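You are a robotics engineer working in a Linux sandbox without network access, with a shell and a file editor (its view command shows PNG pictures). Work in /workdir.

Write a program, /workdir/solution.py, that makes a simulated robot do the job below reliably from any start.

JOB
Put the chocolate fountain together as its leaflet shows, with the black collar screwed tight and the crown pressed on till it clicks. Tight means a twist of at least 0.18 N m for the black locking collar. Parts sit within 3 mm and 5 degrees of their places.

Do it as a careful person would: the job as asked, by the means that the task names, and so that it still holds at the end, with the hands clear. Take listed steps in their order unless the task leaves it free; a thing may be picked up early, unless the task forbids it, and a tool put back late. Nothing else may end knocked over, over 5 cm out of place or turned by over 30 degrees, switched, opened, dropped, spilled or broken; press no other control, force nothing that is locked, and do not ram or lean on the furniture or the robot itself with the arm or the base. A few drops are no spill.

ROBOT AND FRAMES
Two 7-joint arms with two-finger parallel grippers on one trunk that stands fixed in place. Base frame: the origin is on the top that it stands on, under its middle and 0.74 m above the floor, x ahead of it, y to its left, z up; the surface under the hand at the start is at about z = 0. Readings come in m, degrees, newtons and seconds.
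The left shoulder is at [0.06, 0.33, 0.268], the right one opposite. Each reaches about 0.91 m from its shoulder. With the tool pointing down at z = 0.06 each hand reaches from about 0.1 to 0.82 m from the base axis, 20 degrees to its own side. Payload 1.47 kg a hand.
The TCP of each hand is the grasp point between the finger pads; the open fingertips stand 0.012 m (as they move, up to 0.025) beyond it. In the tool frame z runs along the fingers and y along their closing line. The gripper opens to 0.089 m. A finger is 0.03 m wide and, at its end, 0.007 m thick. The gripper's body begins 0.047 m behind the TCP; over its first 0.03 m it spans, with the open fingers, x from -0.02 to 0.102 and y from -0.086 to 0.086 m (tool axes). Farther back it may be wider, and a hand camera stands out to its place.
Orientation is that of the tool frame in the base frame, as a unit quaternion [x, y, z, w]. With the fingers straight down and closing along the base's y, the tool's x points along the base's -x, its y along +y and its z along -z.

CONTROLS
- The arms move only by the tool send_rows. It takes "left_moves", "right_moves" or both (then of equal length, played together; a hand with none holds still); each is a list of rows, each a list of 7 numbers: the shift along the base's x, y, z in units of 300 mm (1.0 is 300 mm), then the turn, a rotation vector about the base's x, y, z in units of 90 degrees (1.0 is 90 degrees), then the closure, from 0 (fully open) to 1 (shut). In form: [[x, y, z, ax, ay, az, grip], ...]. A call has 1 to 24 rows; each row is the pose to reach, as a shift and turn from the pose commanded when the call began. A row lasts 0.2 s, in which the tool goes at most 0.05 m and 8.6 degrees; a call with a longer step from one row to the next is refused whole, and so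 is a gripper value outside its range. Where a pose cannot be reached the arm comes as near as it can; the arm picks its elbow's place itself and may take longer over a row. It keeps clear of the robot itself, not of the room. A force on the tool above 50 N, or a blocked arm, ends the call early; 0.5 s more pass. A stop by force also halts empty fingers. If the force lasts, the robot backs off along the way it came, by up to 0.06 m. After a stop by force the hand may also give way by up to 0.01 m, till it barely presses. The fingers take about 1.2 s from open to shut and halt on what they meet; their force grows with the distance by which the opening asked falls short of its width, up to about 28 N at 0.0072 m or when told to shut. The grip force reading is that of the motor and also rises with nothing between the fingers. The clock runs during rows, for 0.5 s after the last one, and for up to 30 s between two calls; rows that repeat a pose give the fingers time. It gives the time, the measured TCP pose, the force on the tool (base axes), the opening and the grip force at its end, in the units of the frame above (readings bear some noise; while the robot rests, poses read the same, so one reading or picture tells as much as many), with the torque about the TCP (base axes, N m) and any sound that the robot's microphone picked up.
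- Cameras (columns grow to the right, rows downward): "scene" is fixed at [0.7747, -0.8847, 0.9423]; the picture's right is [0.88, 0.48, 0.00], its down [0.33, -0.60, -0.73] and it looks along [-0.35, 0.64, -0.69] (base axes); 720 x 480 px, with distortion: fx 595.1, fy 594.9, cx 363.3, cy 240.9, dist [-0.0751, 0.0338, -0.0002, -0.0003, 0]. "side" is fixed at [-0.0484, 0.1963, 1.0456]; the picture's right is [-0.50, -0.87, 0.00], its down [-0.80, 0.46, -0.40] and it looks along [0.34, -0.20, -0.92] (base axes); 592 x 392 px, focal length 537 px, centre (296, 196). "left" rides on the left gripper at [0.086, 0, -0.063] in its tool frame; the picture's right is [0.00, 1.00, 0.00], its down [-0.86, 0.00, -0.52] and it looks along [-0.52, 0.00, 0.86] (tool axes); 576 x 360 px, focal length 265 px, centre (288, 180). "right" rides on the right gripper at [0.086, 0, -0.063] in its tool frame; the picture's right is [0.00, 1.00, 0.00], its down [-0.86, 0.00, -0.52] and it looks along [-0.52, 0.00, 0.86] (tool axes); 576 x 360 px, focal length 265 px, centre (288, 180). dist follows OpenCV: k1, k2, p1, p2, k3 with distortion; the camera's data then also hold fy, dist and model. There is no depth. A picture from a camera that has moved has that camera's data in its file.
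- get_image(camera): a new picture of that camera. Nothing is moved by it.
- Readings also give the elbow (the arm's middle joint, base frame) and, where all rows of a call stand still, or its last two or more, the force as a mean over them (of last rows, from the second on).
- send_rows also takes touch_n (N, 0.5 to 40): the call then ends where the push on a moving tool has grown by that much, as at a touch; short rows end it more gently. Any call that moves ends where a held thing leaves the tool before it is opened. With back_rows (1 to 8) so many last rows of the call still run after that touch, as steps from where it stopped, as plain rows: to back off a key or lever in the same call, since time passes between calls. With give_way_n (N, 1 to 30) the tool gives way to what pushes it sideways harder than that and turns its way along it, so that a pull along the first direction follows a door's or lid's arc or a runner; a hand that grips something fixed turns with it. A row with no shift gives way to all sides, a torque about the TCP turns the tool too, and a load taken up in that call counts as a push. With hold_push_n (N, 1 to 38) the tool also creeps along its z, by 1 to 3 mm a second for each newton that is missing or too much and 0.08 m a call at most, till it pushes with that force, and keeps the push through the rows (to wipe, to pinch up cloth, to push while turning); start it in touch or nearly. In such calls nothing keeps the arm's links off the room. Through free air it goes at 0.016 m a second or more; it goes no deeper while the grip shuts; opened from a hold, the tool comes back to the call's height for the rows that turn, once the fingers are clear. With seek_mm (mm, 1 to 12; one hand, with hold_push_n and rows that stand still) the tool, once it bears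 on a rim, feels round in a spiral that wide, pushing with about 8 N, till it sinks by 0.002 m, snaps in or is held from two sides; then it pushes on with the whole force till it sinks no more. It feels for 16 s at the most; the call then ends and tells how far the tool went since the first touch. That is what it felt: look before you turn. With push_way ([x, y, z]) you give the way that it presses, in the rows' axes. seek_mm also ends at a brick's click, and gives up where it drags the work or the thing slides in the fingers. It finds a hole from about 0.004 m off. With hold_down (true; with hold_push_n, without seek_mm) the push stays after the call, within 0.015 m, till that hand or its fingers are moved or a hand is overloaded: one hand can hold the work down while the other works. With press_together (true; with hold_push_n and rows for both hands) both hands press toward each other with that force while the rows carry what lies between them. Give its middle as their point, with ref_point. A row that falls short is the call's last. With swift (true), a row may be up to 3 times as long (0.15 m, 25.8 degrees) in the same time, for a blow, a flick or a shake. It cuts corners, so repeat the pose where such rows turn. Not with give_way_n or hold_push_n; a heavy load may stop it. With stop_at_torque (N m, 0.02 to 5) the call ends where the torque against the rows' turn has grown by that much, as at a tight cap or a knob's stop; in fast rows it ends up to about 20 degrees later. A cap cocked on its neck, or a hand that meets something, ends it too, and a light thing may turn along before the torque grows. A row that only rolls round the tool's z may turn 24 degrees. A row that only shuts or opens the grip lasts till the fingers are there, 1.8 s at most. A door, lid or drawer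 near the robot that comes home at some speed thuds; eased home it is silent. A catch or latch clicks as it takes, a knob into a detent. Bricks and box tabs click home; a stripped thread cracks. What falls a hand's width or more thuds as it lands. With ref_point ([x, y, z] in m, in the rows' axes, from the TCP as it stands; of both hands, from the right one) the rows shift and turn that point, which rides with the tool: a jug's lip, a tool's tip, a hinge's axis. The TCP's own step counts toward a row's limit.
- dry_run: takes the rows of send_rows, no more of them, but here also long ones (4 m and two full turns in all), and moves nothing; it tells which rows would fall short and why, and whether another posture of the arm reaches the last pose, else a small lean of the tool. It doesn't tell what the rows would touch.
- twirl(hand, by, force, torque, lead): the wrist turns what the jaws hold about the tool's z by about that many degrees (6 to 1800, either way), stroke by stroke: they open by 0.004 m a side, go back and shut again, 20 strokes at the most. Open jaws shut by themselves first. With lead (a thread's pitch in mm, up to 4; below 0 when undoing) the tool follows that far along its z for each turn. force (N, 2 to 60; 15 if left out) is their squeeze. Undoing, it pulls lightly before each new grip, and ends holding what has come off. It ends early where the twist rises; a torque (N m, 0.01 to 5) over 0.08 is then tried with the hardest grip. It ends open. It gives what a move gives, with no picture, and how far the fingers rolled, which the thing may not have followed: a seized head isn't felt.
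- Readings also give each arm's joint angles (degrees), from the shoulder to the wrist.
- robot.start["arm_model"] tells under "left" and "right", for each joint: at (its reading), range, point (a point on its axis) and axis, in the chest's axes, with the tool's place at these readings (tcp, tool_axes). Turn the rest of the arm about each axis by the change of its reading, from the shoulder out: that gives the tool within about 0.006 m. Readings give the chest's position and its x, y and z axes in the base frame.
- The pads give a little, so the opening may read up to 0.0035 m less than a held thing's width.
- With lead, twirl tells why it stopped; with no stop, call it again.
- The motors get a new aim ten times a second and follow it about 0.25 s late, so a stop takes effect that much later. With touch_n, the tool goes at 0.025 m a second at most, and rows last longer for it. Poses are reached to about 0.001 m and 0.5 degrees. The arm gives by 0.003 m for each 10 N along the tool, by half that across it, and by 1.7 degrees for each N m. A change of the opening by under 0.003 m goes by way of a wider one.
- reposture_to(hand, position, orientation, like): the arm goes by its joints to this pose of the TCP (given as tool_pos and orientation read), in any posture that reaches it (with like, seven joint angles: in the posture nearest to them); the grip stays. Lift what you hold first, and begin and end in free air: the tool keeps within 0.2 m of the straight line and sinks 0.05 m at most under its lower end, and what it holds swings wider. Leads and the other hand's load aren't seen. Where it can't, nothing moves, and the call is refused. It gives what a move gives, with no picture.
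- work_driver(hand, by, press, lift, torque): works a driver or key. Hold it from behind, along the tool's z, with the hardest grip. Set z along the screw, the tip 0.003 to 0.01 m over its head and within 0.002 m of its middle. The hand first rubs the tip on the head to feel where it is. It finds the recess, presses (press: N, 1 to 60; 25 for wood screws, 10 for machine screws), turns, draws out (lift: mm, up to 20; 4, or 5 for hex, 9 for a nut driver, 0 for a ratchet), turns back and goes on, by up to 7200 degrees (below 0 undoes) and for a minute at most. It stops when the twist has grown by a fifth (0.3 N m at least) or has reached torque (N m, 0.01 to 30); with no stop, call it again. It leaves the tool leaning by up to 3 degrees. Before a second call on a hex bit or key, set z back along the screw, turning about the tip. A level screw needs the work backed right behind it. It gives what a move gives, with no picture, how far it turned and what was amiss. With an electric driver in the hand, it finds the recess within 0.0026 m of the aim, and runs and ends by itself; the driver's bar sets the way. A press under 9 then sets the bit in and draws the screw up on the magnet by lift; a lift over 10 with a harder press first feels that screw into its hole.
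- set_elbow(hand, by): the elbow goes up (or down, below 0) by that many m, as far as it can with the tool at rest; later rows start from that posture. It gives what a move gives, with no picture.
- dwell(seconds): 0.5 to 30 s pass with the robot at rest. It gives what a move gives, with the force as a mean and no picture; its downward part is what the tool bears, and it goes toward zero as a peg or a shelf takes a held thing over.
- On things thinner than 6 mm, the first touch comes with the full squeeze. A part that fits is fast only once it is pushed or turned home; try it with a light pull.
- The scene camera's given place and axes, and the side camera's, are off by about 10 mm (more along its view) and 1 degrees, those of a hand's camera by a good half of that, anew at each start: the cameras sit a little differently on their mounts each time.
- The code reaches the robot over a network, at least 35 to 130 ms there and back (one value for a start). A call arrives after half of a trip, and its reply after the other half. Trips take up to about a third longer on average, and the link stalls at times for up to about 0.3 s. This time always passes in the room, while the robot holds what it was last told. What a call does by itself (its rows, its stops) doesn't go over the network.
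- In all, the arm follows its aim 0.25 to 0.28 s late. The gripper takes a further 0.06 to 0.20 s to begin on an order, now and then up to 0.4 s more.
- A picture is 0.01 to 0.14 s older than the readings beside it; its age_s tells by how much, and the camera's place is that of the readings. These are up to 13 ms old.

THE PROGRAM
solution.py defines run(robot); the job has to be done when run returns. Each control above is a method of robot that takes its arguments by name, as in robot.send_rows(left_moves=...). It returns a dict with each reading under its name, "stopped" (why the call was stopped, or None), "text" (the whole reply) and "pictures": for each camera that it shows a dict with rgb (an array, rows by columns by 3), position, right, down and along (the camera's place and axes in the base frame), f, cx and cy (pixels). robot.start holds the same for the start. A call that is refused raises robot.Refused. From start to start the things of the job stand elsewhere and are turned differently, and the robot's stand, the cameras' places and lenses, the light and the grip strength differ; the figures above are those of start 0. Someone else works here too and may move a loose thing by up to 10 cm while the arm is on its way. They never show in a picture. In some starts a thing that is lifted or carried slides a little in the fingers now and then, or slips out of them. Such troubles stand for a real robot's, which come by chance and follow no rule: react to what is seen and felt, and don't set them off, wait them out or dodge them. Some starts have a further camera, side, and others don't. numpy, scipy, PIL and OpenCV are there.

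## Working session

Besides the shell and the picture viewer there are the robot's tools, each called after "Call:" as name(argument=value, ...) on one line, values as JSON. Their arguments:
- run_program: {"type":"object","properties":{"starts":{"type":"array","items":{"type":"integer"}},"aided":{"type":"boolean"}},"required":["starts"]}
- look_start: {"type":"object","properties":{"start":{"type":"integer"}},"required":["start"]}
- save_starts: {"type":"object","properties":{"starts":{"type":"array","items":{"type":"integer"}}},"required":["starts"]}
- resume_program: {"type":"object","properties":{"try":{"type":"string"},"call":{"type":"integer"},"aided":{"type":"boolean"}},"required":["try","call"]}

Start 0 reads:
clock: 0.0
left_tool_pos: [0.4393, 0.146, 0.2826]
left_orientation: [0.0, 1.0, 0.0, 0.0]
left_wrist_force: [-0.6, -0.4, -0.1]
left_wrist_torque: [0.02, 0.01, 0.01]
left_finger_gap: 0.0886
left_grasp_force: 0.0
left_joint angles: [62.7, -13.2, -33.5, 119.5, -7.6, 71.8, -147.6]
left_elbow: [0.0753, 0.3655, 0.563]
right_tool_pos: [0.3486, -0.1787, 0.3781]
right_orientation: [0.0, 1.0, 0.0, 0.0]
right_wrist_force: [0.4, 0.6, -0.6]
right_wrist_torque: [0.02, 0.01, -0.01]
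right_finger_gap: 0.0888
right_grasp_force: 0.2
right_joint angles: [63.4, -32.5, -24.6, 118.6, -12.9, 91.4, -138.0]
right_elbow: [0.0276, -0.4425, 0.5412]
chest position: [-0.0, 0.0, 0.268]
chest axes: [[1.0, 0.0, 0.0], [0.0, 1.0, 0.0], [0.0, 0.0, 1.0]]
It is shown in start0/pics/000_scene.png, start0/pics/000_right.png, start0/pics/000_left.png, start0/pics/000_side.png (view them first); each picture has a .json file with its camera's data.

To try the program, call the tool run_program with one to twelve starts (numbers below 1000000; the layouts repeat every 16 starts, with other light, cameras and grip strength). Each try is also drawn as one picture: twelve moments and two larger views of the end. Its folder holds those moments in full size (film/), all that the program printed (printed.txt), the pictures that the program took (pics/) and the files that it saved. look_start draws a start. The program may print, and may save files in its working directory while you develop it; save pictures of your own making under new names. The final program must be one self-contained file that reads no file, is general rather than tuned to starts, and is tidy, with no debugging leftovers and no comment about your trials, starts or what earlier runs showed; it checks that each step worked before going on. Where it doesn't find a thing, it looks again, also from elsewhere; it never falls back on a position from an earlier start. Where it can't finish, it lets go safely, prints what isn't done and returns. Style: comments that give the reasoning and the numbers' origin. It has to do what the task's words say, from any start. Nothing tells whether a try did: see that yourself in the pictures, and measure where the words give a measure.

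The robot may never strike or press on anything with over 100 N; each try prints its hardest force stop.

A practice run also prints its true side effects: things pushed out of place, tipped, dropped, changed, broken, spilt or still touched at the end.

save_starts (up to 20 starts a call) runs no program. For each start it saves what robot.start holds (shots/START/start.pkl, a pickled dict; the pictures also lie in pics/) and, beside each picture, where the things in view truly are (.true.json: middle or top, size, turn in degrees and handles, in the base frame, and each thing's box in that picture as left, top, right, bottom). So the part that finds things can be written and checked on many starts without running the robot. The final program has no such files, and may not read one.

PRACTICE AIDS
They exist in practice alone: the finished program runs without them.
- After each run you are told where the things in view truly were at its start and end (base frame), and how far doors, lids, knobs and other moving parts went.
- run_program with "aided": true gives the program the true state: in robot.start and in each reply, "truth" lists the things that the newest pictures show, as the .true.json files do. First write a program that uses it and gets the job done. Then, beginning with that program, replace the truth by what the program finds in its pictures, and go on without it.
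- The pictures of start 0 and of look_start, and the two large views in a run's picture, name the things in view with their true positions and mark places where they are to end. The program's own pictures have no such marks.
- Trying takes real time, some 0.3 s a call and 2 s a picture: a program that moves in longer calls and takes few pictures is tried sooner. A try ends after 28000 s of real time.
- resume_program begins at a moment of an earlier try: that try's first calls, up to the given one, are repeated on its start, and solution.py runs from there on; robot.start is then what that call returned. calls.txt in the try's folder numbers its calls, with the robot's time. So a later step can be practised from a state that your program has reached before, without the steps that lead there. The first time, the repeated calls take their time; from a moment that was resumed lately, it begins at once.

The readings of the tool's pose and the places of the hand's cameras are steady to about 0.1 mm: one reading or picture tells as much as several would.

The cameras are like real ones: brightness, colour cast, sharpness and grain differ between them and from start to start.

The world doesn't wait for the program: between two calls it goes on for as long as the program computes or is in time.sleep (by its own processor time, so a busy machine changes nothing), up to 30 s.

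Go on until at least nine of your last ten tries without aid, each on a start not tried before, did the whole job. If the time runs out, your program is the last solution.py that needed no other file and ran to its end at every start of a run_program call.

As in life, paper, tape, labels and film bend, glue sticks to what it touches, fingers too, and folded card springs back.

```bash
cd /workdir; ls -laR . | head -50; cat start0/pics/*.json; nproc; free -g; python3 -c "import cv2, scipy, numpy; print(cv2.__version__, scipy.__version__, numpy.__version__)"; pip list 2>/dev/null
```

```text
.:
total 16
drwxr-xr-x  4 agent agent 4096 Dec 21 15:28 .
drwxr-xr-x 22 root  root  4096 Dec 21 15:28 ..
drwxr-xr-x  2 agent agent 4096 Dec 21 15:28 pics
drwxr-xr-x  3 agent agent 4096 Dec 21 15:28 start0

./pics:
total 8
drwxr-xr-x 2 agent agent 4096 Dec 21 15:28 .
drwxr-xr-x 4 agent agent 4096 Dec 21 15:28 ..

./start0:
total 12
drwxr-xr-x 3 agent agent 4096 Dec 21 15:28 .
drwxr-xr-x 4 agent agent 4096 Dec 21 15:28 ..
drwxr-xr-x 2 agent agent 4096 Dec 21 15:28 pics

./start0/pics:
total 1512
drwxr-xr-x 2 agent agent   4096 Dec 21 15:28 .
drwxr-xr-x 3 agent agent   4096 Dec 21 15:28 ..
-rw-r--r-- 1 agent agent    194 Jan  1  1970 000_left.json
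-rw-r--r-- 1 agent agent 292216 Jan  1  1970 000_left.png
-rw-r--r-- 1 agent agent    192 Jan  1  1970 000_right.json
-rw-r--r-- 1 agent agent 322465 Jan  1  1970 000_right.png
-rw-r--r-- 1 agent agent    275 Jan  1  1970 000_scene.json
-rw-r--r-- 1 agent agent 528817 Jan  1  1970 000_scene.png
-rw-r--r-- 1 agent agent    200 Jan  1  1970 000_side.json
-rw-r--r-- 1 agent agent 372423 Jan  1  1970 000_side.png
{"position": [0.3527, 0.1463, 0.3447], "right": [-0.0017, 1.0, -0.0005], "down": [0.856, 0.0017, 0.5171], "along": [0.5171, 0.0004, -0.856], "f": 264.7, "cx": 288.0, "cy": 180.0, "age_s": 0.028}{"position": [0.2627, -0.1788, 0.4412], "right": [-0.0014, 1.0, -0.0007], "down": [0.856, 0.0015, 0.5168], "along": [0.5168, 0.0, -0.856], "f": 264.7, "cx": 288.0, "cy": 180.0, "age_s": 0.019}{"position": [0.7747, -0.8847, 0.9423], "right": [0.8773, 0.48, 0.0], "down": [0.3296, -0.6024, -0.727], "along": [-0.3489, 0.6378, -0.6866], "f": 595.1, "cx": 363.3, "cy": 240.9, "fy": 594.9, "dist": [-0.0751, 0.0338, -0.0002, -0.0003, 0], "model": "radial", "age_s": 0.111}{"position": [-0.0484, 0.1963, 1.0456], "right": [-0.4967, -0.8679, 0.0], "down": [-0.7971, 0.4562, -0.3956], "along": [0.3434, -0.1965, -0.9184], "f": 537.2, "cx": 296.0, "cy": 196.0, "age_s": 0.089}2
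               total        used        free      shared  buff/cache   available
Mem:               3           0           3           0           0           3
Swap:              0           0           0
4.12.0 1.16.1 2.3.5
```

View /workdir/start0/pics/000_scene.png

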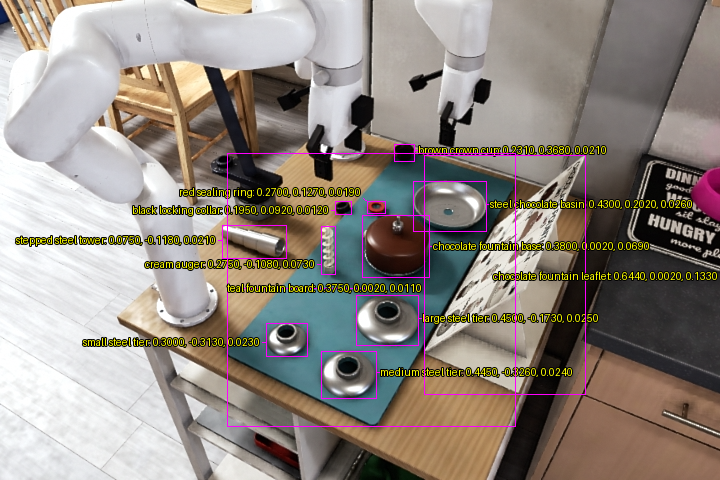

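View /workdir/start0/pics/000_right.png

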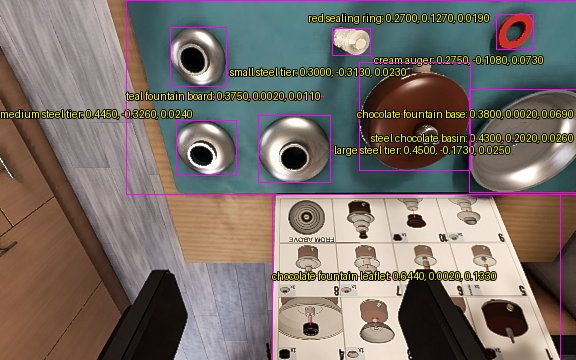

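View /workdir/start0/pics/000_left.png

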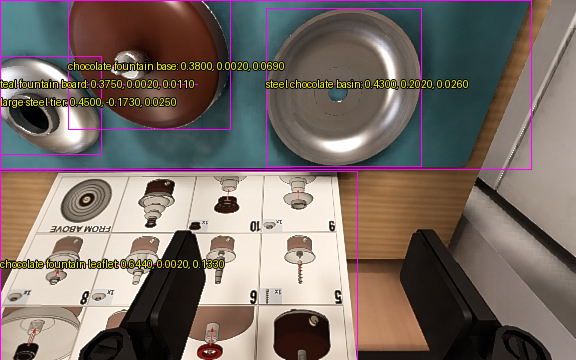

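View /workdir/start0/pics/000_side.png

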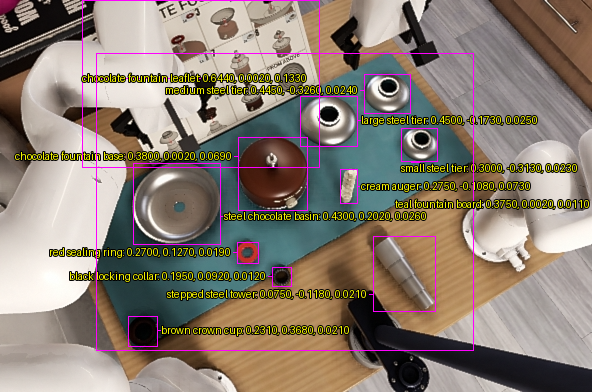

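Call:
save_starts(starts=[0,1,2,3,4,5,6,7,8,9,10,11,12,13,14,15])

```text
shots/0: start.pkl, pics/000_scene.true.json, pics/000_right.true.json, pics/000_left.true.json, pics/000_side.true.json
shots/1: start.pkl, pics/000_scene.true.json, pics/000_right.true.json, pics/000_left.true.json, pics/000_side.true.json
shots/2: start.pkl, pics/000_scene.true.json, pics/000_right.true.json, pics/000_left.true.json, pics/000_side.true.json
shots/3: start.pkl, pics/000_scene.true.json, pics/000_right.true.json, pics/000_left.true.json, pics/000_side.true.json
shots/4: start.pkl, pics/000_scene.true.json, pics/000_right.true.json, pics/000_left.true.json, pics/000_side.true.json
shots/5: start.pkl, pics/000_scene.true.json, pics/000_right.true.json, pics/000_left.true.json, pics/000_side.true.json
shots/6: start.pkl, pics/000_scene.true.json, pics/000_right.true.json, pics/000_left.true.json, pics/000_side.true.json
shots/7: start.pkl, pics/000_scene.true.json, pics/000_right.true.json, pics/000_left.true.json, pics/000_side.true.json
shots/8: start.pkl, pics/000_scene.true.json, pics/000_right.true.json, pics/000_left.true.json, pics/000_side.true.json
shots/9: start.pkl, pics/000_scene.true.json, pics/000_right.true.json, pics/000_left.true.json, pics/000_side.true.json
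shots/10: start.pkl, pics/000_scene.true.json, pics/000_right.true.json, pics/000_left.true.json, pics/000_side.true.json
shots/11: start.pkl, pics/000_scene.true.json, pics/000_right.true.json, pics/000_left.true.json, pics/000_side.true.json
shots/12: start.pkl, pics/000_scene.true.json, pics/000_right.true.json, pics/000_left.true.json, pics/000_side.true.json
shots/13: start.pkl, pics/000_scene.true.json, pics/000_right.true.json, pics/000_left.true.json, pics/000_side.true.json
shots/14: start.pkl, pics/000_scene.true.json, pics/000_right.true.json, pics/000_left.true.json, pics/000_side.true.json
shots/15: start.pkl, pics/000_scene.true.json, pics/000_right.true.json, pics/000_left.true.json, pics/000_side.true.json
```

```bash
cd /workdir; ls shots/0 shots/0/pics; cat shots/0/pics/000_scene.true.json; echo; python3 -c "
import pickle
s=pickle.load(open('shots/0/start.pkl','rb'))
for k,v in s.items():
    if k=='pictures':
        for c,p in v.items(): print(c,{a:(b if a!='rgb' else b.shape) for a,b in p.items()})
    else: print(k,repr(v))
"
```

```text
shots/0:
pics
start.pkl

shots/0/pics:
000_left.json
000_left.png
000_left.true.json
000_right.json
000_right.png
000_right.true.json
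000_scene.json
000_scene.png
000_scene.true.json
000_side.json
000_side.png
000_side.true.json
{"time_s": 0.0, "things": [{"name": "red sealing ring", "centre": [0.27, 0.127, 0.019], "size": [0.042, 0.042, 0.006], "yaw": -90.0, "tilt": 0, "foot_top_z": [0.016, 0.022], "box": [367, 201, 385, 213]}, {"name": "steel chocolate basin", "centre": [0.43, 0.202, 0.026], "size": [0.176, 0.176, 0.033], "yaw": -90.0, "tilt": 0, "foot_top_z": [0.009, 0.042], "box": [413, 181, 486, 231]}, {"name": "cream auger", "centre": [0.275, -0.108, 0.073], "size": [0.024, 0.024, 0.128], "yaw": -90.0, "tilt": 0, "foot_top_z": [0.009, 0.137], "box": [321, 226, 335, 274]}, {"name": "stepped steel tower", "centre": [0.075, -0.118, 0.021], "size": [0.047, 0.047, 0.15], "yaw": 91.0, "tilt": 94, "foot_top_z": [-0.016, 0.059], "box": [222, 225, 286, 258]}, {"name": "large steel tier", "centre": [0.45, -0.173, 0.025], "size": [0.126, 0.126, 0.031], "yaw": -90.0, "tilt": 0, "foot_top_z": [0.009, 0.04], "box": [356, 295, 418, 345]}, {"name": "medium steel tier", "centre": [0.445, -0.326, 0.024], "size": [0.103, 0.103, 0.03], "yaw": -90.0, "tilt": 0, "foot_top_z": [0.009, 0.039], "box": [321, 351, 376, 398]}, {"name": "small steel tier", "centre": [0.3, -0.313, 0.023], "size": [0.079, 0.079, 0.028], "yaw": -90.0, "tilt": 0, "foot_top_z": [0.009, 0.037], "box": [266, 323, 307, 356]}, {"name": "black locking collar", "centre": [0.195, 0.092, 0.012], "size": [0.036, 0.036, 0.015], "yaw": 161.0, "tilt": 17, "foot_top_z": [-0.001, 0.026], "box": [335, 201, 351, 214]}, {"name": "brown crown cup", "centre": [0.231, 0.368, 0.021], "size": [0.054, 0.054, 0.024], "yaw": -109.0, "tilt": 0, "foot_top_z": [0.009, 0.033], "box": [394, 144, 414, 161]}, {"name": "chocolate fountain base", "centre": [0.38, 0.002, 0.069], "size":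 [0.14, 0.15, 0.12], "yaw": -90.0, "tilt": 0, "foot_top_z": [0.009, 0.129], "box": [362, 215, 429, 277]}, {"name": "chocolate fountain leaflet", "centre": [0.644, 0.002, 0.133], "size": [0.42, 0.193, 0.265], "yaw": -90.0, "tilt": 0, "foot_top_z": [0.0, 0.265], "box": [424, 155, 585, 394]}, {"name": "teal fountain board", "centre": [0.375, 0.002, 0.011], "size": [0.8, 0.33, 0.021], "yaw": -90.0, "tilt": 0, "foot_top_z": [0.0, 0.021], "box": [227, 153, 515, 426]}]}
stopped None
text 'clock: 0.0\nleft_tool_pos: [0.4393, 0.146, 0.2826]\nleft_orientation: [0.0, 1.0, 0.0, 0.0]\nleft_wrist_force: [-0.6, -0.4, -0.1]\nleft_wrist_torque: [0.02, 0.01, 0.01]\nleft_finger_gap: 0.0886\nleft_grasp_force: 0.0\nleft_joint angles: [62.7, -13.2, -33.5, 119.5, -7.6, 71.8, -147.6]\nleft_elbow: [0.0753, 0.3655, 0.563]\nright_tool_pos: [0.3486, -0.1787, 0.3781]\nright_orientation: [0.0, 1.0, 0.0, 0.0]\nright_wrist_force: [0.4, 0.6, -0.6]\nright_wrist_torque: [0.02, 0.01, -0.01]\nright_finger_gap: 0.0888\nright_grasp_force: 0.2\nright_joint angles: [63.4, -32.5, -24.6, 118.6, -12.9, 91.4, -138.0]\nright_elbow: [0.0276, -0.4425, 0.5412]\nchest position: [-0.0, 0.0, 0.268]\nchest axes: [[1.0, 0.0, 0.0], [0.0, 1.0, 0.0], [0.0, 0.0, 1.0]]'
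clock 0.0
left_tool_pos [0.4393, 0.146, 0.2826]
left_orientation [0.0, 1.0, 0.0, 0.0]
left_wrist_force [-0.6, -0.4, -0.1]
left_wrist_torque [0.02, 0.01, 0.01]
left_finger_gap 0.0886
left_grasp_force 0.0
left_joint angles [62.7, -13.2, -33.5, 119.5, -7.6, 71.8, -147.6]
left_elbow [0.0753, 0.3655, 0.563]
right_tool_pos [0.3486, -0.1787, 0.3781]
right_orientation [0.0, 1.0, 0.0, 0.0]
right_wrist_force [0.4, 0.6, -0.6]
right_wrist_torque [0.02, 0.01, -0.01]
right_finger_gap 0.0888
right_grasp_force 0.2
right_joint angles [63.4, -32.5, -24.6, 118.6, -12.9, 91.4, -138.0]
right_elbow [0.0276, -0.4425, 0.5412]
chest position [-0.0, 0.0, 0.268]
chest axes [[1.0, 0.0, 0.0], [0.0, 1.0, 0.0], [0.0, 0.0, 1.0]]
scene {'position': array([ 0.7747, -0.8847,  0.9423]), 'right': array([0.8773, 0.48  , 0.    ]), 'down': array([ 0.3296, -0.6024, -0.727 ]), 'along': array([-0.3489,  0.6378, -0.6866]), 'f': 595.1, 'cx': 363.3, 'cy': 240.9, 'fy': 594.9, 'dist': array([-0.0751,  0.0338, -0.0002, -0.0003,  0.    ]), 'model': 'radial', 'age_s': 0.111, 'rgb': (480, 720, 3)}
right {'position': array([ 0.2627, -0.1788,  0.4412]), 'right': array([-1.4e-03,  1.0e+00, -7.0e-04]), 'down': array([0.856 , 0.0015, 0.5168]), 'along': array([ 0.5168,  0.    , -0.856 ]), 'f': 264.7, 'cx': 288.0, 'cy': 180.0, 'age_s': 0.019, 'rgb': (360, 576, 3)}
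left {'position': array([0.3527, 0.1463, 0.3447]), 'right': array([-1.7e-03,  1.0e+00, -5.0e-04]), 'down': array([0.856 , 0.0017, 0.5171]), 'along': array([ 5.171e-01,  4.000e-04, -8.560e-01]), 'f': 264.7, 'cx': 288.0, 'cy': 180.0, 'age_s': 0.028, 'rgb': (360, 576, 3)}
side {'position': array([-0.0484,  0.1963,  1.0456]), 'right': array([-0.4967, -0.8679,  0.    ]), 'down': array([-0.7971,  0.4562, -0.3956]), 'along': array([ 0.3434, -0.1965, -0.9184]), 'f': 537.2, 'cx': 296.0, 'cy': 196.0, 'age_s': 0.089, 'rgb': (392, 592, 3)}
arm_model {'left': {'at': [62.73, -13.25, -33.45, 119.45, -7.64, 71.8, -147.6], 'range': [[-175.0, 175.0], [-116.0, 118.0], [-175.0, 175.0], [-3.0, 181.0], [-175.0, 175.0], [-95.0, 178.0], [-175.0, 175.0]], 'point': [[0.06, 0.33, 0.0], [0.06, 0.33, 0.0], [0.0292, 0.3897, 0.2852], [0.0745, 0.365, 0.2953], [0.375, 0.1866, 0.2614], [0.375, 0.1866, 0.2614], [0.4392, 0.1459, 0.1644]], 'axis': [[0.0, 0.0, -1.0], [0.8889, 0.4582, 0.0], [0.105, -0.2037, -0.9734], [0.4958, 0.8592, -0.1263], [-0.8023, 0.5089, 0.3121], [0.5356, 0.8445, 0.0], [-0.0003, 0.0001, 1.0]], 'slides': [False, False, False, False, False, False, False], 'tcp': [0.4393, 0.1459, 0.0146], 'tool_axes': [[-1.0, -0.0002, -0.0003], [-0.0002, 1.0, -0.0001], [0.0003, -0.0001, -1.0]]}, 'right': {'at': [63.36, -32.46, -24.55, 118.59, -12.9, 91.43, -138.05], 'range': [[-175.0, 175.0], [-116.0, 118.0], [-175.0, 175.0], [-3.0, 181.0], [-175.0, 175.0], [-95.0, 178.0], [-175.0, 175.0]], 'point': [[0.06, -0.33, 0.0], [0.06, -0.33, 0.0], [-0.0105, -0.4705, 0.2473], [0.0271, -0.4443, 0.2729], [0.2919, -0.2295, 0.3569], [0.2919, -0.2295, 0.3569], [0.3484, -0.1787, 0.2599]], 'axis': [[0.0, 0.0, 1.0], [-0.8938, 0.4485, 0.0], [-0.2407, -0.4797, 0.8438], [-0.6558, 0.7213, 0.223], [0.7435, 0.6683, 0.0248], [-0.6685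, 0.7437, -0.0003], [0.0001, -0.0003, -1.0]], 'slides': [False, False, False, False, False, False, False], 'tcp': [0.3484, -0.1788, 0.1101], 'tool_axes': [[-1.0, 0.0, -0.0001], [0.0, 1.0, -0.0003], [0.0001, -0.0003, -1.0]]}}
```

```bash
cd /workdir; mkdir -p dev; cat > dev/sum.py <<'E'
import json,glob,pickle
import numpy as np, cv2
for s in range(16):
    T={}
    for f in glob.glob(f'shots/{s}/pics/*.true.json'):
        for t in json.load(open(f))['things']: T[t['name']]=t
    st=pickle.load(open(f'shots/{s}/start.pkl','rb'))
    print('---',s,list(st['pictures']),st['left_tool_pos'],st['right_tool_pos'], st['chest position'], st['pictures']['scene']['position'], st['pictures'].get('side',{}).get('position'))
    for n in sorted(T):
        t=T[n]; print('  %-28s'%n,t['centre'],t['size'],t['yaw'],t['tilt'],t['foot_top_z'], {k:v for k,v in t.items() if k not in('name','centre','size','yaw','tilt','foot_top_z','box')} or '')
E
python3 dev/sum.py
```

```text
--- 0 ['scene', 'right', 'left', 'side'] [0.4393, 0.146, 0.2826] [0.3486, -0.1787, 0.3781] [-0.0, 0.0, 0.268] [ 0.7747 -0.8847  0.9423] [-0.0484  0.1963  1.0456]
  black locking collar         [0.195, 0.092, 0.012] [0.036, 0.036, 0.015] 161.0 17 [-0.001, 0.026] 
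  brown crown cup              [0.231, 0.368, 0.021] [0.054, 0.054, 0.024] -109.0 0 [0.009, 0.033] 
  chocolate fountain base      [0.38, 0.002, 0.069] [0.14, 0.15, 0.12] -90.0 0 [0.009, 0.129] 
  chocolate fountain leaflet   [0.644, 0.002, 0.133] [0.42, 0.193, 0.265] -90.0 0 [0.0, 0.265] 
  cream auger                  [0.275, -0.108, 0.073] [0.024, 0.024, 0.128] -90.0 0 [0.009, 0.137] 
  large steel tier             [0.45, -0.173, 0.025] [0.126, 0.126, 0.031] -90.0 0 [0.009, 0.04] 
  medium steel tier            [0.445, -0.326, 0.024] [0.103, 0.103, 0.03] -90.0 0 [0.009, 0.039] 
  red sealing ring             [0.27, 0.127, 0.019] [0.042, 0.042, 0.006] -90.0 0 [0.016, 0.022] 
  small steel tier             [0.3, -0.313, 0.023] [0.079, 0.079, 0.028] -90.0 0 [0.009, 0.037] 
  steel chocolate basin        [0.43, 0.202, 0.026] [0.176, 0.176, 0.033] -90.0 0 [0.009, 0.042] 
  stepped steel tower          [0.075, -0.118, 0.021] [0.047, 0.047, 0.15] 91.0 94 [-0.016, 0.059] 
  teal fountain board          [0.375, 0.002, 0.011] [0.8, 0.33, 0.021] -90.0 0 [0.0, 0.021] 
--- 1 ['scene', 'right', 'left', 'side'] [0.3594, 0.1556, 0.3824] [0.5497, -0.3302, 0.2164] [0.0, -0.0001, 0.268] [ 0.9303 -0.1834  0.733 ] [ 0.0307 -0.1559  1.0673]
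  black locking collar         [0.041, 0.209, 0.008] [0.036, 0.036, 0.015] 65.0 0 [0.0, 0.015] 
  brown crown cup              [0.187, 0.067, 0.021] [0.054, 0.054, 0.024] 78.0 0 [0.009, 0.033] 
  chocolate fountain base      [0.33, 0.052, 0.069] [0.14, 0.15, 0.12] -90.0 0 [0.009, 0.129] 
  chocolate fountain leaflet   [0.594, 0.052, 0.133] [0.42, 0.193, 0.265] -90.0 0 [0.0, 0.265] 
  cream auger                  [0.225, -0.058, 0.073] [0.024, 0.024, 0.128] -90.0 0 [0.009, 0.137] 
  large steel tier             [0.4, -0.123, 0.025] [0.126, 0.126, 0.031] -90.0 0 [0.009, 0.04] 
  medium steel tier            [0.395, -0.276, 0.024] [0.103, 0.103, 0.03] -90.0 0 [0.009, 0.039] 
  red sealing ring             [0.22, 0.177, 0.019] [0.042, 0.042, 0.006] -90.0 0 [0.016, 0.022] 
  small steel tier             [0.15, -0.178, 0.021] [0.079, 0.079, 0.028] 94.0 11 [-0.001, 0.043] 
  steel chocolate basin        [0.38, 0.252, 0.026] [0.176, 0.176, 0.033] -90.0 0 [0.009, 0.042] 
  stepped steel tower          [0.026, -0.071, 0.021] [0.047, 0.047, 0.15] -94.0 94 [-0.016, 0.059] 
  teal fountain board          [0.325, 0.052, 0.011] [0.8, 0.33, 0.021] -90.0 0 [0.0, 0.021] 
--- 2 ['scene', 'right', 'left', 'side'] [0.3842, 0.0764, 0.3191] [0.3474, -0.3057, 0.3737] [0.0001, 0.0001, 0.2682] [ 1.0232 -0.6419  0.8876] [ 0.0207 -0.0269  1.0685]
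  black locking collar         [0.163, 0.369, 0.017] [0.036, 0.036, 0.015] -173.0 0 [0.009, 0.024] 
  brown crown cup              [0.045, 0.174, 0.012] [0.054, 0.054, 0.024] 41.0 0 [0.0, 0.024] 
  chocolate fountain base      [0.33, 0.002, 0.069] [0.14, 0.15, 0.12] -90.0 0 [0.009, 0.129] 
  chocolate fountain leaflet   [0.594, 0.002, 0.133] [0.42, 0.193, 0.265] -90.0 0 [0.0, 0.265] 
  cream auger                  [0.225, -0.108, 0.073] [0.024, 0.024, 0.128] -90.0 0 [0.009, 0.137] 
  large steel tier             [0.4, -0.173, 0.025] [0.126, 0.126, 0.031] -90.0 0 [0.009, 0.04] 
  medium steel tier            [0.154, -0.197, 0.023] [0.103, 0.103, 0.03] 173.0 9 [-0.001, 0.047] 
  red sealing ring             [0.22, 0.127, 0.019] [0.042, 0.042, 0.006] -90.0 0 [0.016, 0.022] 
  small steel tier             [0.182, -0.356, 0.023] [0.079, 0.079, 0.028] 70.0 0 [0.009, 0.037] 
  steel chocolate basin        [0.38, 0.202, 0.026] [0.176, 0.176, 0.033] -90.0 0 [0.009, 0.042] 
  stepped steel tower          [0.123, 0.012, 0.075] [0.047, 0.047, 0.15] 82.0 0 [0.0, 0.15] 
  teal fountain board          [0.325, 0.002, 0.011] [0.8, 0.33, 0.021] -90.0 0 [0.0, 0.021] 
--- 3 ['scene', 'right', 'left', 'side'] [0.4075, 0.2197, 0.2816] [0.3529, -0.1697, 0.3751] [0.0, -0.0001, 0.268] [-0.1722 -0.4479  0.8877] [-0.0223  0.0929  1.0815]
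  black locking collar         [0.125, 0.075, 0.008] [0.036, 0.036, 0.015] -129.0 0 [0.0, 0.015] 
  brown crown cup              [0.203, 0.355, 0.019] [0.054, 0.054, 0.024] 119.0 22 [-0.006, 0.044] 
  chocolate fountain base      [0.38, 0.002, 0.069] [0.14, 0.15, 0.12] -90.0 0 [0.009, 0.129] 
  chocolate fountain leaflet   [0.644, 0.002, 0.133] [0.42, 0.193, 0.265] -90.0 0 [0.0, 0.265] 
  cream auger                  [0.275, -0.108, 0.073] [0.024, 0.024, 0.128] -90.0 0 [0.009, 0.137] 
  large steel tier             [0.45, -0.173, 0.025] [0.126, 0.126, 0.031] -90.0 0 [0.009, 0.04] 
  medium steel tier            [0.445, -0.326, 0.024] [0.103, 0.103, 0.03] -90.0 0 [0.009, 0.039] 
  red sealing ring             [0.27, 0.127, 0.019] [0.042, 0.042, 0.006] -90.0 0 [0.016, 0.022] 
  small steel tier             [0.195, -0.189, 0.021] [0.079, 0.079, 0.028] -90.0 10 [0.0, 0.041] 
  steel chocolate basin        [0.43, 0.202, 0.026] [0.176, 0.176, 0.033] -90.0 0 [0.009, 0.042] 
  stepped steel tower          [0.212, -0.014, 0.084] [0.047, 0.047, 0.15] 3.0 0 [0.009, 0.159] 
  teal fountain board          [0.375, 0.002, 0.011] [0.8, 0.33, 0.021] -90.0 0 [0.0, 0.021] 
--- 4 ['scene', 'right', 'left', 'side'] [0.3836, 0.0776, 0.3518] [0.4291, -0.2577, 0.2971] [0.0, -0.0, 0.2679] [ 1.0845 -0.0146  1.0945] [ 0.1039 -0.3237  1.0113]
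  black locking collar         [0.168, -0.025, 0.008] [0.036, 0.036, 0.015] 27.0 0 [0.0, 0.015] 
  brown crown cup              [0.126, 0.157, 0.012] [0.054, 0.054, 0.024] 73.0 0 [0.0, 0.024] 
  chocolate fountain base      [0.38, 0.002, 0.069] [0.14, 0.15, 0.12] -90.0 0 [0.009, 0.129] 
  chocolate fountain leaflet   [0.644, 0.002, 0.133] [0.42, 0.193, 0.265] -90.0 0 [0.0, 0.265] 
  cream auger                  [0.275, -0.108, 0.073] [0.024, 0.024, 0.128] -90.0 0 [0.009, 0.137] 
  large steel tier             [0.45, -0.173, 0.025] [0.126, 0.126, 0.031] -90.0 0 [0.009, 0.04] 
  medium steel tier            [0.445, -0.326, 0.024] [0.103, 0.103, 0.03] -90.0 0 [0.009, 0.039] 
  red sealing ring             [0.27, 0.127, 0.019] [0.042, 0.042, 0.006] -90.0 0 [0.016, 0.022] 
  small steel tier             [0.227, -0.359, 0.023] [0.079, 0.079, 0.028] -12.0 0 [0.009, 0.037] 
  steel chocolate basin        [0.43, 0.202, 0.026] [0.176, 0.176, 0.033] -90.0 0 [0.009, 0.042] 
  stepped steel tower          [0.074, -0.204, 0.021] [0.047, 0.047, 0.15] 97.0 94 [-0.016, 0.059] 
  teal fountain board          [0.375, 0.002, 0.011] [0.8, 0.33, 0.021] -90.0 0 [0.0, 0.021] 
--- 5 ['scene', 'right', 'left', 'side'] [0.3674, 0.1354, 0.3074] [0.341, -0.192, 0.3623] [-0.0001, -0.0, 0.268] [ 0.96   -0.0324  0.7677] [-0.2578 -0.495   0.7677]
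  black locking collar         [0.156, 0.125, 0.008] [0.036, 0.036, 0.015] -138.0 0 [0.0, 0.015] 
  brown crown cup              [0.217, 0.326, 0.021] [0.054, 0.054, 0.024] 29.0 0 [0.009, 0.033] 
  chocolate fountain base      [0.38, 0.002, 0.069] [0.14, 0.15, 0.12] -90.0 0 [0.009, 0.129] 
  chocolate fountain leaflet   [0.644, 0.002, 0.133] [0.42, 0.193, 0.265] -90.0 0 [0.0, 0.265] 
  cream auger                  [0.275, -0.108, 0.073] [0.024, 0.024, 0.128] -90.0 0 [0.009, 0.137] 
  large steel tier             [0.45, -0.173, 0.025] [0.126, 0.126, 0.031] -90.0 0 [0.009, 0.04] 
  medium steel tier            [0.445, -0.326, 0.024] [0.103, 0.103, 0.03] -90.0 0 [0.009, 0.039] 
  red sealing ring             [0.27, 0.127, 0.019] [0.042, 0.042, 0.006] -90.0 0 [0.016, 0.022] 
  small steel tier             [0.217, -0.331, 0.023] [0.079, 0.079, 0.028] -30.0 0 [0.009, 0.037] 
  steel chocolate basin        [0.43, 0.202, 0.026] [0.176, 0.176, 0.033] -90.0 0 [0.009, 0.042] 
  stepped steel tower          [0.09, -0.206, 0.022] [0.047, 0.047, 0.15] -90.0 94 [-0.016, 0.06] 
  teal fountain board          [0.375, 0.002, 0.011] [0.8, 0.33, 0.021] -90.0 0 [0.0, 0.021] 
--- 6 ['scene', 'right', 'left', 'side'] [0.3363, 0.2005, 0.3742] [0.3686, -0.1316, 0.3592] [-0.0001, 0.0001, 0.2679] [ 0.62   -0.5648  0.7722] [0.0062 0.0814 1.0913]
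  black locking collar         [0.169, 0.104, 0.008] [0.036, 0.036, 0.015] -47.0 0 [0.0, 0.015] 
  brown crown cup              [0.229, 0.401, 0.021] [0.054, 0.054, 0.024] -145.0 0 [0.009, 0.033] 
  chocolate fountain base      [0.38, 0.052, 0.069] [0.14, 0.15, 0.12] -90.0 0 [0.009, 0.129] 
  chocolate fountain leaflet   [0.644, 0.052, 0.133] [0.42, 0.193, 0.265] -90.0 0 [0.0, 0.265] 
  cream auger                  [0.275, -0.058, 0.073] [0.024, 0.024, 0.128] -90.0 0 [0.009, 0.137] 
  large steel tier             [0.45, -0.123, 0.025] [0.126, 0.126, 0.031] -90.0 0 [0.009, 0.04] 
  medium steel tier            [0.445, -0.276, 0.024] [0.103, 0.103, 0.03] -90.0 0 [0.009, 0.039] 
  red sealing ring             [0.27, 0.177, 0.019] [0.042, 0.042, 0.006] -90.0 0 [0.016, 0.022] 
  small steel tier             [0.197, -0.18, 0.021] [0.079, 0.079, 0.028] -164.0 11 [-0.002, 0.043] 
  steel chocolate basin        [0.43, 0.252, 0.026] [0.176, 0.176, 0.033] -90.0 0 [0.009, 0.042] 
  stepped steel tower          [0.106, -0.118, 0.022] [0.047, 0.047, 0.15] -105.0 94 [-0.016, 0.059] 
  teal fountain board          [0.375, 0.052, 0.011] [0.8, 0.33, 0.021] -90.0 0 [0.0, 0.021] 
--- 7 ['scene', 'right', 'left', 'side'] [0.3709, 0.1257, 0.3514] [0.3629, -0.1468, 0.3125] [0.0001, 0.0, 0.2681] [ 0.7034 -0.3734  0.9025] [-0.0581  0.1006  1.055 ]
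  black locking collar         [0.179, 0.179, 0.008] [0.036, 0.036, 0.015] -8.0 0 [0.0, 0.015] 
  brown crown cup              [0.224, 0.333, 0.021] [0.054, 0.054, 0.024] -114.0 0 [0.009, 0.033] 
  chocolate fountain base      [0.38, 0.002, 0.069] [0.14, 0.15, 0.12] -90.0 0 [0.009, 0.129] 
  chocolate fountain leaflet   [0.645, 0.016, 0.133] [0.42, 0.193, 0.265] -90.0 0 [0.0, 0.265] 
  cream auger                  [0.275, -0.108, 0.073] [0.024, 0.024, 0.128] -90.0 0 [0.009, 0.137] 
  large steel tier             [0.45, -0.173, 0.025] [0.126, 0.126, 0.031] -90.0 0 [0.009, 0.04] 
  medium steel tier            [0.445, -0.326, 0.024] [0.103, 0.103, 0.03] -90.0 0 [0.009, 0.039] 
  red sealing ring             [0.27, 0.127, 0.019] [0.042, 0.042, 0.006] -90.0 0 [0.016, 0.022] 
  small steel tier             [0.2, -0.281, 0.021] [0.079, 0.079, 0.028] -26.0 11 [-0.003, 0.045] 
  steel chocolate basin        [0.43, 0.202, 0.026] [0.176, 0.176, 0.033] -90.0 0 [0.009, 0.042] 
  stepped steel tower          [0.064, -0.172, 0.021] [0.047, 0.047, 0.15] 97.0 94 [-0.016, 0.059] 
  teal fountain board          [0.375, 0.002, 0.011] [0.8, 0.33, 0.021] -90.0 0 [0.0, 0.021] 
--- 8 ['scene', 'right', 'left', 'side'] [0.3712, 0.124, 0.3639] [0.4108, -0.2128, 0.3269] [0.0, -0.0001, 0.2681] [ 1.0519 -0.5547  0.9656] [ 0.1041 -0.1776  1.0634]
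  black locking collar         [0.2, 0.393, 0.013] [0.036, 0.036, 0.015] -168.0 21 [-0.001, 0.028] 
  brown crown cup              [0.2, 0.293, 0.018] [0.054, 0.054, 0.024] -90.0 20 [-0.002, 0.039] 
  chocolate fountain base      [0.38, 0.052, 0.069] [0.14, 0.15, 0.12] -90.0 0 [0.009, 0.129] 
  chocolate fountain leaflet   [0.644, 0.052, 0.133] [0.42, 0.193, 0.265] -90.0 0 [0.0, 0.265] 
  cream auger                  [0.275, -0.058, 0.073] [0.024, 0.024, 0.128] -90.0 0 [0.009, 0.137] 
  large steel tier             [0.45, -0.123, 0.025] [0.126, 0.126, 0.031] -90.0 0 [0.009, 0.04] 
  medium steel tier            [0.445, -0.276, 0.024] [0.103, 0.103, 0.03] -90.0 0 [0.009, 0.039] 
  red sealing ring             [0.27, 0.177, 0.019] [0.042, 0.042, 0.006] -90.0 0 [0.016, 0.022] 
  small steel tier             [0.218, -0.307, 0.023] [0.079, 0.079, 0.028] 55.0 0 [0.009, 0.037] 
  steel chocolate basin        [0.43, 0.252, 0.026] [0.176, 0.176, 0.033] -90.0 0 [0.009, 0.042] 
  stepped steel tower          [0.071, -0.163, 0.022] [0.047, 0.047, 0.15] -94.0 94 [-0.015, 0.058] 
  teal fountain board          [0.375, 0.052, 0.011] [0.8, 0.33, 0.021] -90.0 0 [0.0, 0.021] 
--- 9 ['scene', 'right', 'left', 'side'] [0.3359, 0.2012, 0.3653] [0.367, -0.1363, 0.3769] [0.0, 0.0, 0.2681] [ 0.7239 -0.5463  0.7573] [0.0208 0.0985 1.0705]
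  black locking collar         [0.184, 0.144, 0.008] [0.036, 0.036, 0.015] -130.0 0 [0.0, 0.015] 
  brown crown cup              [0.213, 0.299, 0.021] [0.054, 0.054, 0.024] 124.0 0 [0.009, 0.033] 
  chocolate fountain base      [0.38, 0.002, 0.069] [0.14, 0.15, 0.12] -90.0 0 [0.009, 0.129] 
  chocolate fountain leaflet   [0.644, 0.002, 0.133] [0.42, 0.193, 0.265] -90.0 0 [0.0, 0.265] 
  cream auger                  [0.275, -0.108, 0.073] [0.024, 0.024, 0.128] -90.0 0 [0.009, 0.137] 
  large steel tier             [0.45, -0.173, 0.025] [0.126, 0.126, 0.031] -90.0 0 [0.009, 0.04] 
  medium steel tier            [0.445, -0.326, 0.024] [0.103, 0.103, 0.03] -90.0 0 [0.009, 0.039] 
  red sealing ring             [0.27, 0.127, 0.019] [0.042, 0.042, 0.006] -90.0 0 [0.016, 0.022] 
  small steel tier             [0.189, -0.071, 0.02] [0.079, 0.079, 0.028] -69.0 9 [-0.002, 0.041] 
  steel chocolate basin        [0.43, 0.202, 0.026] [0.176, 0.176, 0.033] -90.0 0 [0.009, 0.042] 
  stepped steel tower          [0.109, -0.118, 0.022] [0.047, 0.047, 0.15] -102.0 94 [-0.016, 0.059] 
  teal fountain board          [0.375, 0.002, 0.011] [0.8, 0.33, 0.021] -90.0 0 [0.0, 0.021] 
--- 10 ['scene', 'right', 'left', 'side'] [0.3818, 0.0865, 0.3253] [0.4183, -0.1979, 0.2875] [0.0002, -0.0001, 0.268] [-0.2892 -0.5246  1.2079] [ 0.1589 -0.061   1.0984]
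  black locking collar         [0.143, 0.046, 0.008] [0.036, 0.036, 0.015] 5.0 0 [0.0, 0.015] 
  brown crown cup              [0.234, 0.352, 0.021] [0.054, 0.054, 0.024] -148.0 0 [0.009, 0.033] 
  chocolate fountain base      [0.38, 0.002, 0.069] [0.14, 0.15, 0.12] -90.0 0 [0.009, 0.129] 
  chocolate fountain leaflet   [0.644, 0.002, 0.133] [0.42, 0.193, 0.265] -90.0 0 [0.0, 0.265] 
  cream auger                  [0.275, -0.108, 0.073] [0.024, 0.024, 0.128] -90.0 0 [0.009, 0.137] 
  large steel tier             [0.45, -0.173, 0.025] [0.126, 0.126, 0.031] -90.0 0 [0.009, 0.04] 
  medium steel tier            [0.445, -0.326, 0.024] [0.103, 0.103, 0.03] -90.0 0 [0.009, 0.039] 
  red sealing ring             [0.27, 0.127, 0.019] [0.042, 0.042, 0.006] -90.0 0 [0.016, 0.022] 
  small steel tier             [0.215, -0.36, 0.023] [0.079, 0.079, 0.028] -134.0 3 [0.006, 0.039] 
  steel chocolate basin        [0.43, 0.202, 0.026] [0.176, 0.176, 0.033] -90.0 0 [0.009, 0.042] 
  stepped steel tower          [0.233, -0.217, 0.084] [0.047, 0.047, 0.15] -115.0 0 [0.009, 0.159] 
  teal fountain board          [0.375, 0.002, 0.011] [0.8, 0.33, 0.021] -90.0 0 [0.0, 0.021] 
--- 11 ['scene', 'right', 'left', 'side'] [0.3807, 0.0904, 0.3359] [0.3874, -0.2527, 0.2796] [-0.0, 0.0001, 0.2682] [ 1.2994 -0.1463  0.865 ] [-0.0472 -0.2111  1.0498]
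  black locking collar         [0.123, 0.106, 0.008] [0.036, 0.036, 0.015] -63.0 0 [0.0, 0.015] 
  brown crown cup              [0.196, 0.253, 0.017] [0.054, 0.054, 0.024] 3.0 16 [-0.002, 0.037] 
  chocolate fountain base      [0.38, -0.048, 0.069] [0.14, 0.15, 0.12] -90.0 0 [0.009, 0.129] 
  chocolate fountain leaflet   [0.644, -0.048, 0.133] [0.42, 0.193, 0.265] -90.0 0 [0.0, 0.265] 
  cream auger                  [0.275, -0.158, 0.073] [0.024, 0.024, 0.128] -90.0 0 [0.009, 0.137] 
  large steel tier             [0.45, -0.223, 0.025] [0.126, 0.126, 0.031] -90.0 0 [0.009, 0.04] 
  medium steel tier            [0.445, -0.376, 0.024] [0.103, 0.103, 0.03] -90.0 0 [0.009, 0.039] 
  red sealing ring             [0.27, 0.077, 0.019] [0.042, 0.042, 0.006] -90.0 0 [0.016, 0.022] 
  small steel tier             [0.181, -0.057, 0.019] [0.079, 0.079, 0.028] 171.0 8 [-0.001, 0.039] 
  steel chocolate basin        [0.43, 0.152, 0.026] [0.176, 0.176, 0.033] -90.0 0 [0.009, 0.042] 
  stepped steel tower          [0.252, -0.38, 0.084] [0.047, 0.047, 0.15] -126.0 0 [0.009, 0.159] 
  teal fountain board          [0.375, -0.048, 0.011] [0.8, 0.33, 0.021] -90.0 0 [0.0, 0.021] 
--- 12 ['scene', 'right', 'left', 'side'] [0.3832, 0.0806, 0.3542] [0.3588, -0.1572, 0.3673] [0.0003, -0.0001, 0.2681] [ 0.8365 -0.0228  0.8602] [0.0132 0.1686 1.0261]
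  black locking collar         [0.166, -0.017, 0.008] [0.036, 0.036, 0.015] -95.0 0 [0.0, 0.015] 
  brown crown cup              [0.219, 0.238, 0.021] [0.054, 0.054, 0.024] -22.0 0 [0.009, 0.033] 
  chocolate fountain base      [0.38, 0.002, 0.069] [0.14, 0.15, 0.12] -90.0 0 [0.009, 0.129] 
  chocolate fountain leaflet   [0.645, 0.03, 0.133] [0.42, 0.193, 0.265] -90.0 0 [0.0, 0.265] 
  cream auger                  [0.275, -0.108, 0.073] [0.024, 0.024, 0.128] -90.0 0 [0.009, 0.137] 
  large steel tier             [0.45, -0.173, 0.025] [0.126, 0.126, 0.031] -90.0 0 [0.009, 0.04] 
  medium steel tier            [0.445, -0.326, 0.024] [0.103, 0.103, 0.03] -90.0 0 [0.009, 0.039] 
  red sealing ring             [0.27, 0.127, 0.019] [0.042, 0.042, 0.006] -90.0 0 [0.016, 0.022] 
  small steel tier             [0.197, -0.281, 0.021] [0.079, 0.079, 0.028] 66.0 10 [-0.002, 0.044] 
  steel chocolate basin        [0.43, 0.202, 0.026] [0.176, 0.176, 0.033] -90.0 0 [0.009, 0.042] 
  stepped steel tower          [0.078, -0.073, 0.021] [0.047, 0.047, 0.15] 83.0 94 [-0.016, 0.059] 
  teal fountain board          [0.375, 0.002, 0.011] [0.8, 0.33, 0.021] -90.0 0 [0.0, 0.021] 
--- 13 ['scene', 'right', 'left', 'side'] [0.4384, 0.1483, 0.2896] [0.3579, -0.1589, 0.3319] [-0.0001, 0.0, 0.2679] [ 0.9439 -0.1699  0.7959] [-0.1124  0.2096  1.4017]
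  black locking collar         [0.245, 0.23, 0.017] [0.036, 0.036, 0.015] -49.0 0 [0.009, 0.024] 
  brown crown cup              [0.239, 0.369, 0.021] [0.054, 0.054, 0.024] 2.0 0 [0.009, 0.033] 
  chocolate fountain base      [0.38, 0.002, 0.069] [0.14, 0.15, 0.12] -90.0 0 [0.009, 0.129] 
  chocolate fountain leaflet   [0.644, 0.002, 0.133] [0.42, 0.193, 0.265] -90.0 0 [0.0, 0.265] 
  cream auger                  [0.275, -0.108, 0.073] [0.024, 0.024, 0.128] -90.0 0 [0.009, 0.137] 
  large steel tier             [0.45, -0.173, 0.025] [0.126, 0.126, 0.031] -90.0 0 [0.009, 0.04] 
  medium steel tier            [0.445, -0.326, 0.024] [0.103, 0.103, 0.03] -90.0 0 [0.009, 0.039] 
  red sealing ring             [0.27, 0.127, 0.019] [0.042, 0.042, 0.006] -90.0 0 [0.016, 0.022] 
  small steel tier             [0.234, -0.319, 0.023] [0.079, 0.079, 0.028] 167.0 0 [0.009, 0.037] 
  steel chocolate basin        [0.43, 0.202, 0.026] [0.176, 0.176, 0.033] -90.0 0 [0.009, 0.042] 
  stepped steel tower          [0.066, -0.183, 0.022] [0.047, 0.047, 0.15] 96.0 94 [-0.009, 0.052] 
  teal fountain board          [0.375, 0.002, 0.011] [0.8, 0.33, 0.021] -90.0 0 [0.0, 0.021] 
--- 14 ['scene', 'right', 'left', 'side'] [0.4686, 0.2111, 0.2907] [0.3523, -0.1711, 0.3854] [-0.0, -0.0002, 0.268] [ 0.8717 -0.3832  1.1548] [-0.0241  0.056   1.0341]
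  black locking collar         [0.109, 0.066, 0.008] [0.036, 0.036, 0.015] -151.0 0 [0.0, 0.015] 
  brown crown cup              [0.151, 0.254, 0.019] [0.054, 0.054, 0.024] 83.0 21 [-0.003, 0.041] 
  chocolate fountain base      [0.33, 0.052, 0.069] [0.14, 0.15, 0.12] -90.0 0 [0.009, 0.129] 
  chocolate fountain leaflet   [0.599, 0.047, 0.133] [0.42, 0.193, 0.265] -90.0 0 [0.0, 0.265] 
  cream auger                  [0.225, -0.058, 0.073] [0.024, 0.024, 0.128] -90.0 0 [0.009, 0.137] 
  large steel tier             [0.4, -0.123, 0.025] [0.126, 0.126, 0.031] -90.0 0 [0.009, 0.04] 
  medium steel tier            [0.395, -0.276, 0.024] [0.103, 0.103, 0.03] -90.0 0 [0.009, 0.039] 
  red sealing ring             [0.22, 0.177, 0.019] [0.042, 0.042, 0.006] -90.0 0 [0.016, 0.022] 
  small steel tier             [0.185, -0.287, 0.023] [0.079, 0.079, 0.028] -62.0 0 [0.009, 0.037] 
  steel chocolate basin        [0.38, 0.252, 0.026] [0.176, 0.176, 0.033] -90.0 0 [0.009, 0.042] 
  stepped steel tower          [0.033, -0.141, 0.021] [0.047, 0.047, 0.15] 94.0 94 [-0.016, 0.059] 
  teal fountain board          [0.325, 0.052, 0.011] [0.8, 0.33, 0.021] -90.0 0 [0.0, 0.021] 
--- 15 ['scene', 'right', 'left', 'side'] [0.4621, 0.027, 0.3684] [0.3398, -0.3141, 0.3683] [-0.0, -0.0001, 0.268] [-0.1077  0.2704  0.9028] [ 0.0098 -0.3333  1.0023]
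  black locking collar         [0.155, -0.133, 0.008] [0.036, 0.036, 0.015] -34.0 0 [0.0, 0.015] 
  brown crown cup              [0.172, 0.056, 0.012] [0.054, 0.054, 0.024] -83.0 0 [0.0, 0.024] 
  chocolate fountain base      [0.38, -0.048, 0.069] [0.14, 0.15, 0.12] -90.0 0 [0.009, 0.129] 
  chocolate fountain leaflet   [0.644, -0.048, 0.133] [0.42, 0.193, 0.265] -90.0 0 [0.0, 0.265] 
  cream auger                  [0.275, -0.158, 0.073] [0.024, 0.024, 0.128] -90.0 0 [0.009, 0.137] 
  large steel tier             [0.45, -0.223, 0.025] [0.126, 0.126, 0.031] -90.0 0 [0.009, 0.04] 
  medium steel tier            [0.445, -0.376, 0.024] [0.103, 0.103, 0.03] -90.0 0 [0.009, 0.039] 
  red sealing ring             [0.27, 0.077, 0.019] [0.042, 0.042, 0.006] -90.0 0 [0.016, 0.022] 
  small steel tier             [0.238, -0.375, 0.023] [0.079, 0.079, 0.028] -175.0 0 [0.009, 0.037] 
  steel chocolate basin        [0.43, 0.152, 0.026] [0.176, 0.176, 0.033] -90.0 0 [0.009, 0.042] 
  stepped steel tower          [0.221, -0.245, 0.084] [0.047, 0.047, 0.15] -20.0 0 [0.009, 0.159] 
  teal fountain board          [0.375, -0.048, 0.011] [0.8, 0.33, 0.021] -90.0 0 [0.0, 0.021] 
```

```bash
cd /workdir; cat > dev/mont.py <<'E'
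import pickle, numpy as np, cv2
for g in range(4):
    ims=[]
    for s in range(4*g,4*g+4):
        st=pickle.load(open(f'shots/{s}/start.pkl','rb'))
        im=st['pictures']['scene']['rgb'][:,:,::-1].copy()
        im=cv2.resize(im,(720,480)) if im.shape[:2]!=(480,720) else im
        cv2.putText(im,str(s),(10,30),0,1,(0,0,255),2)
        ims.append(im)
    cv2.imwrite(f'dev/m{g}.png',np.vstack([np.hstack(ims[:2]),np.hstack(ims[2:])]))
E
python3 dev/mont.py
```

```text
(no output)
```

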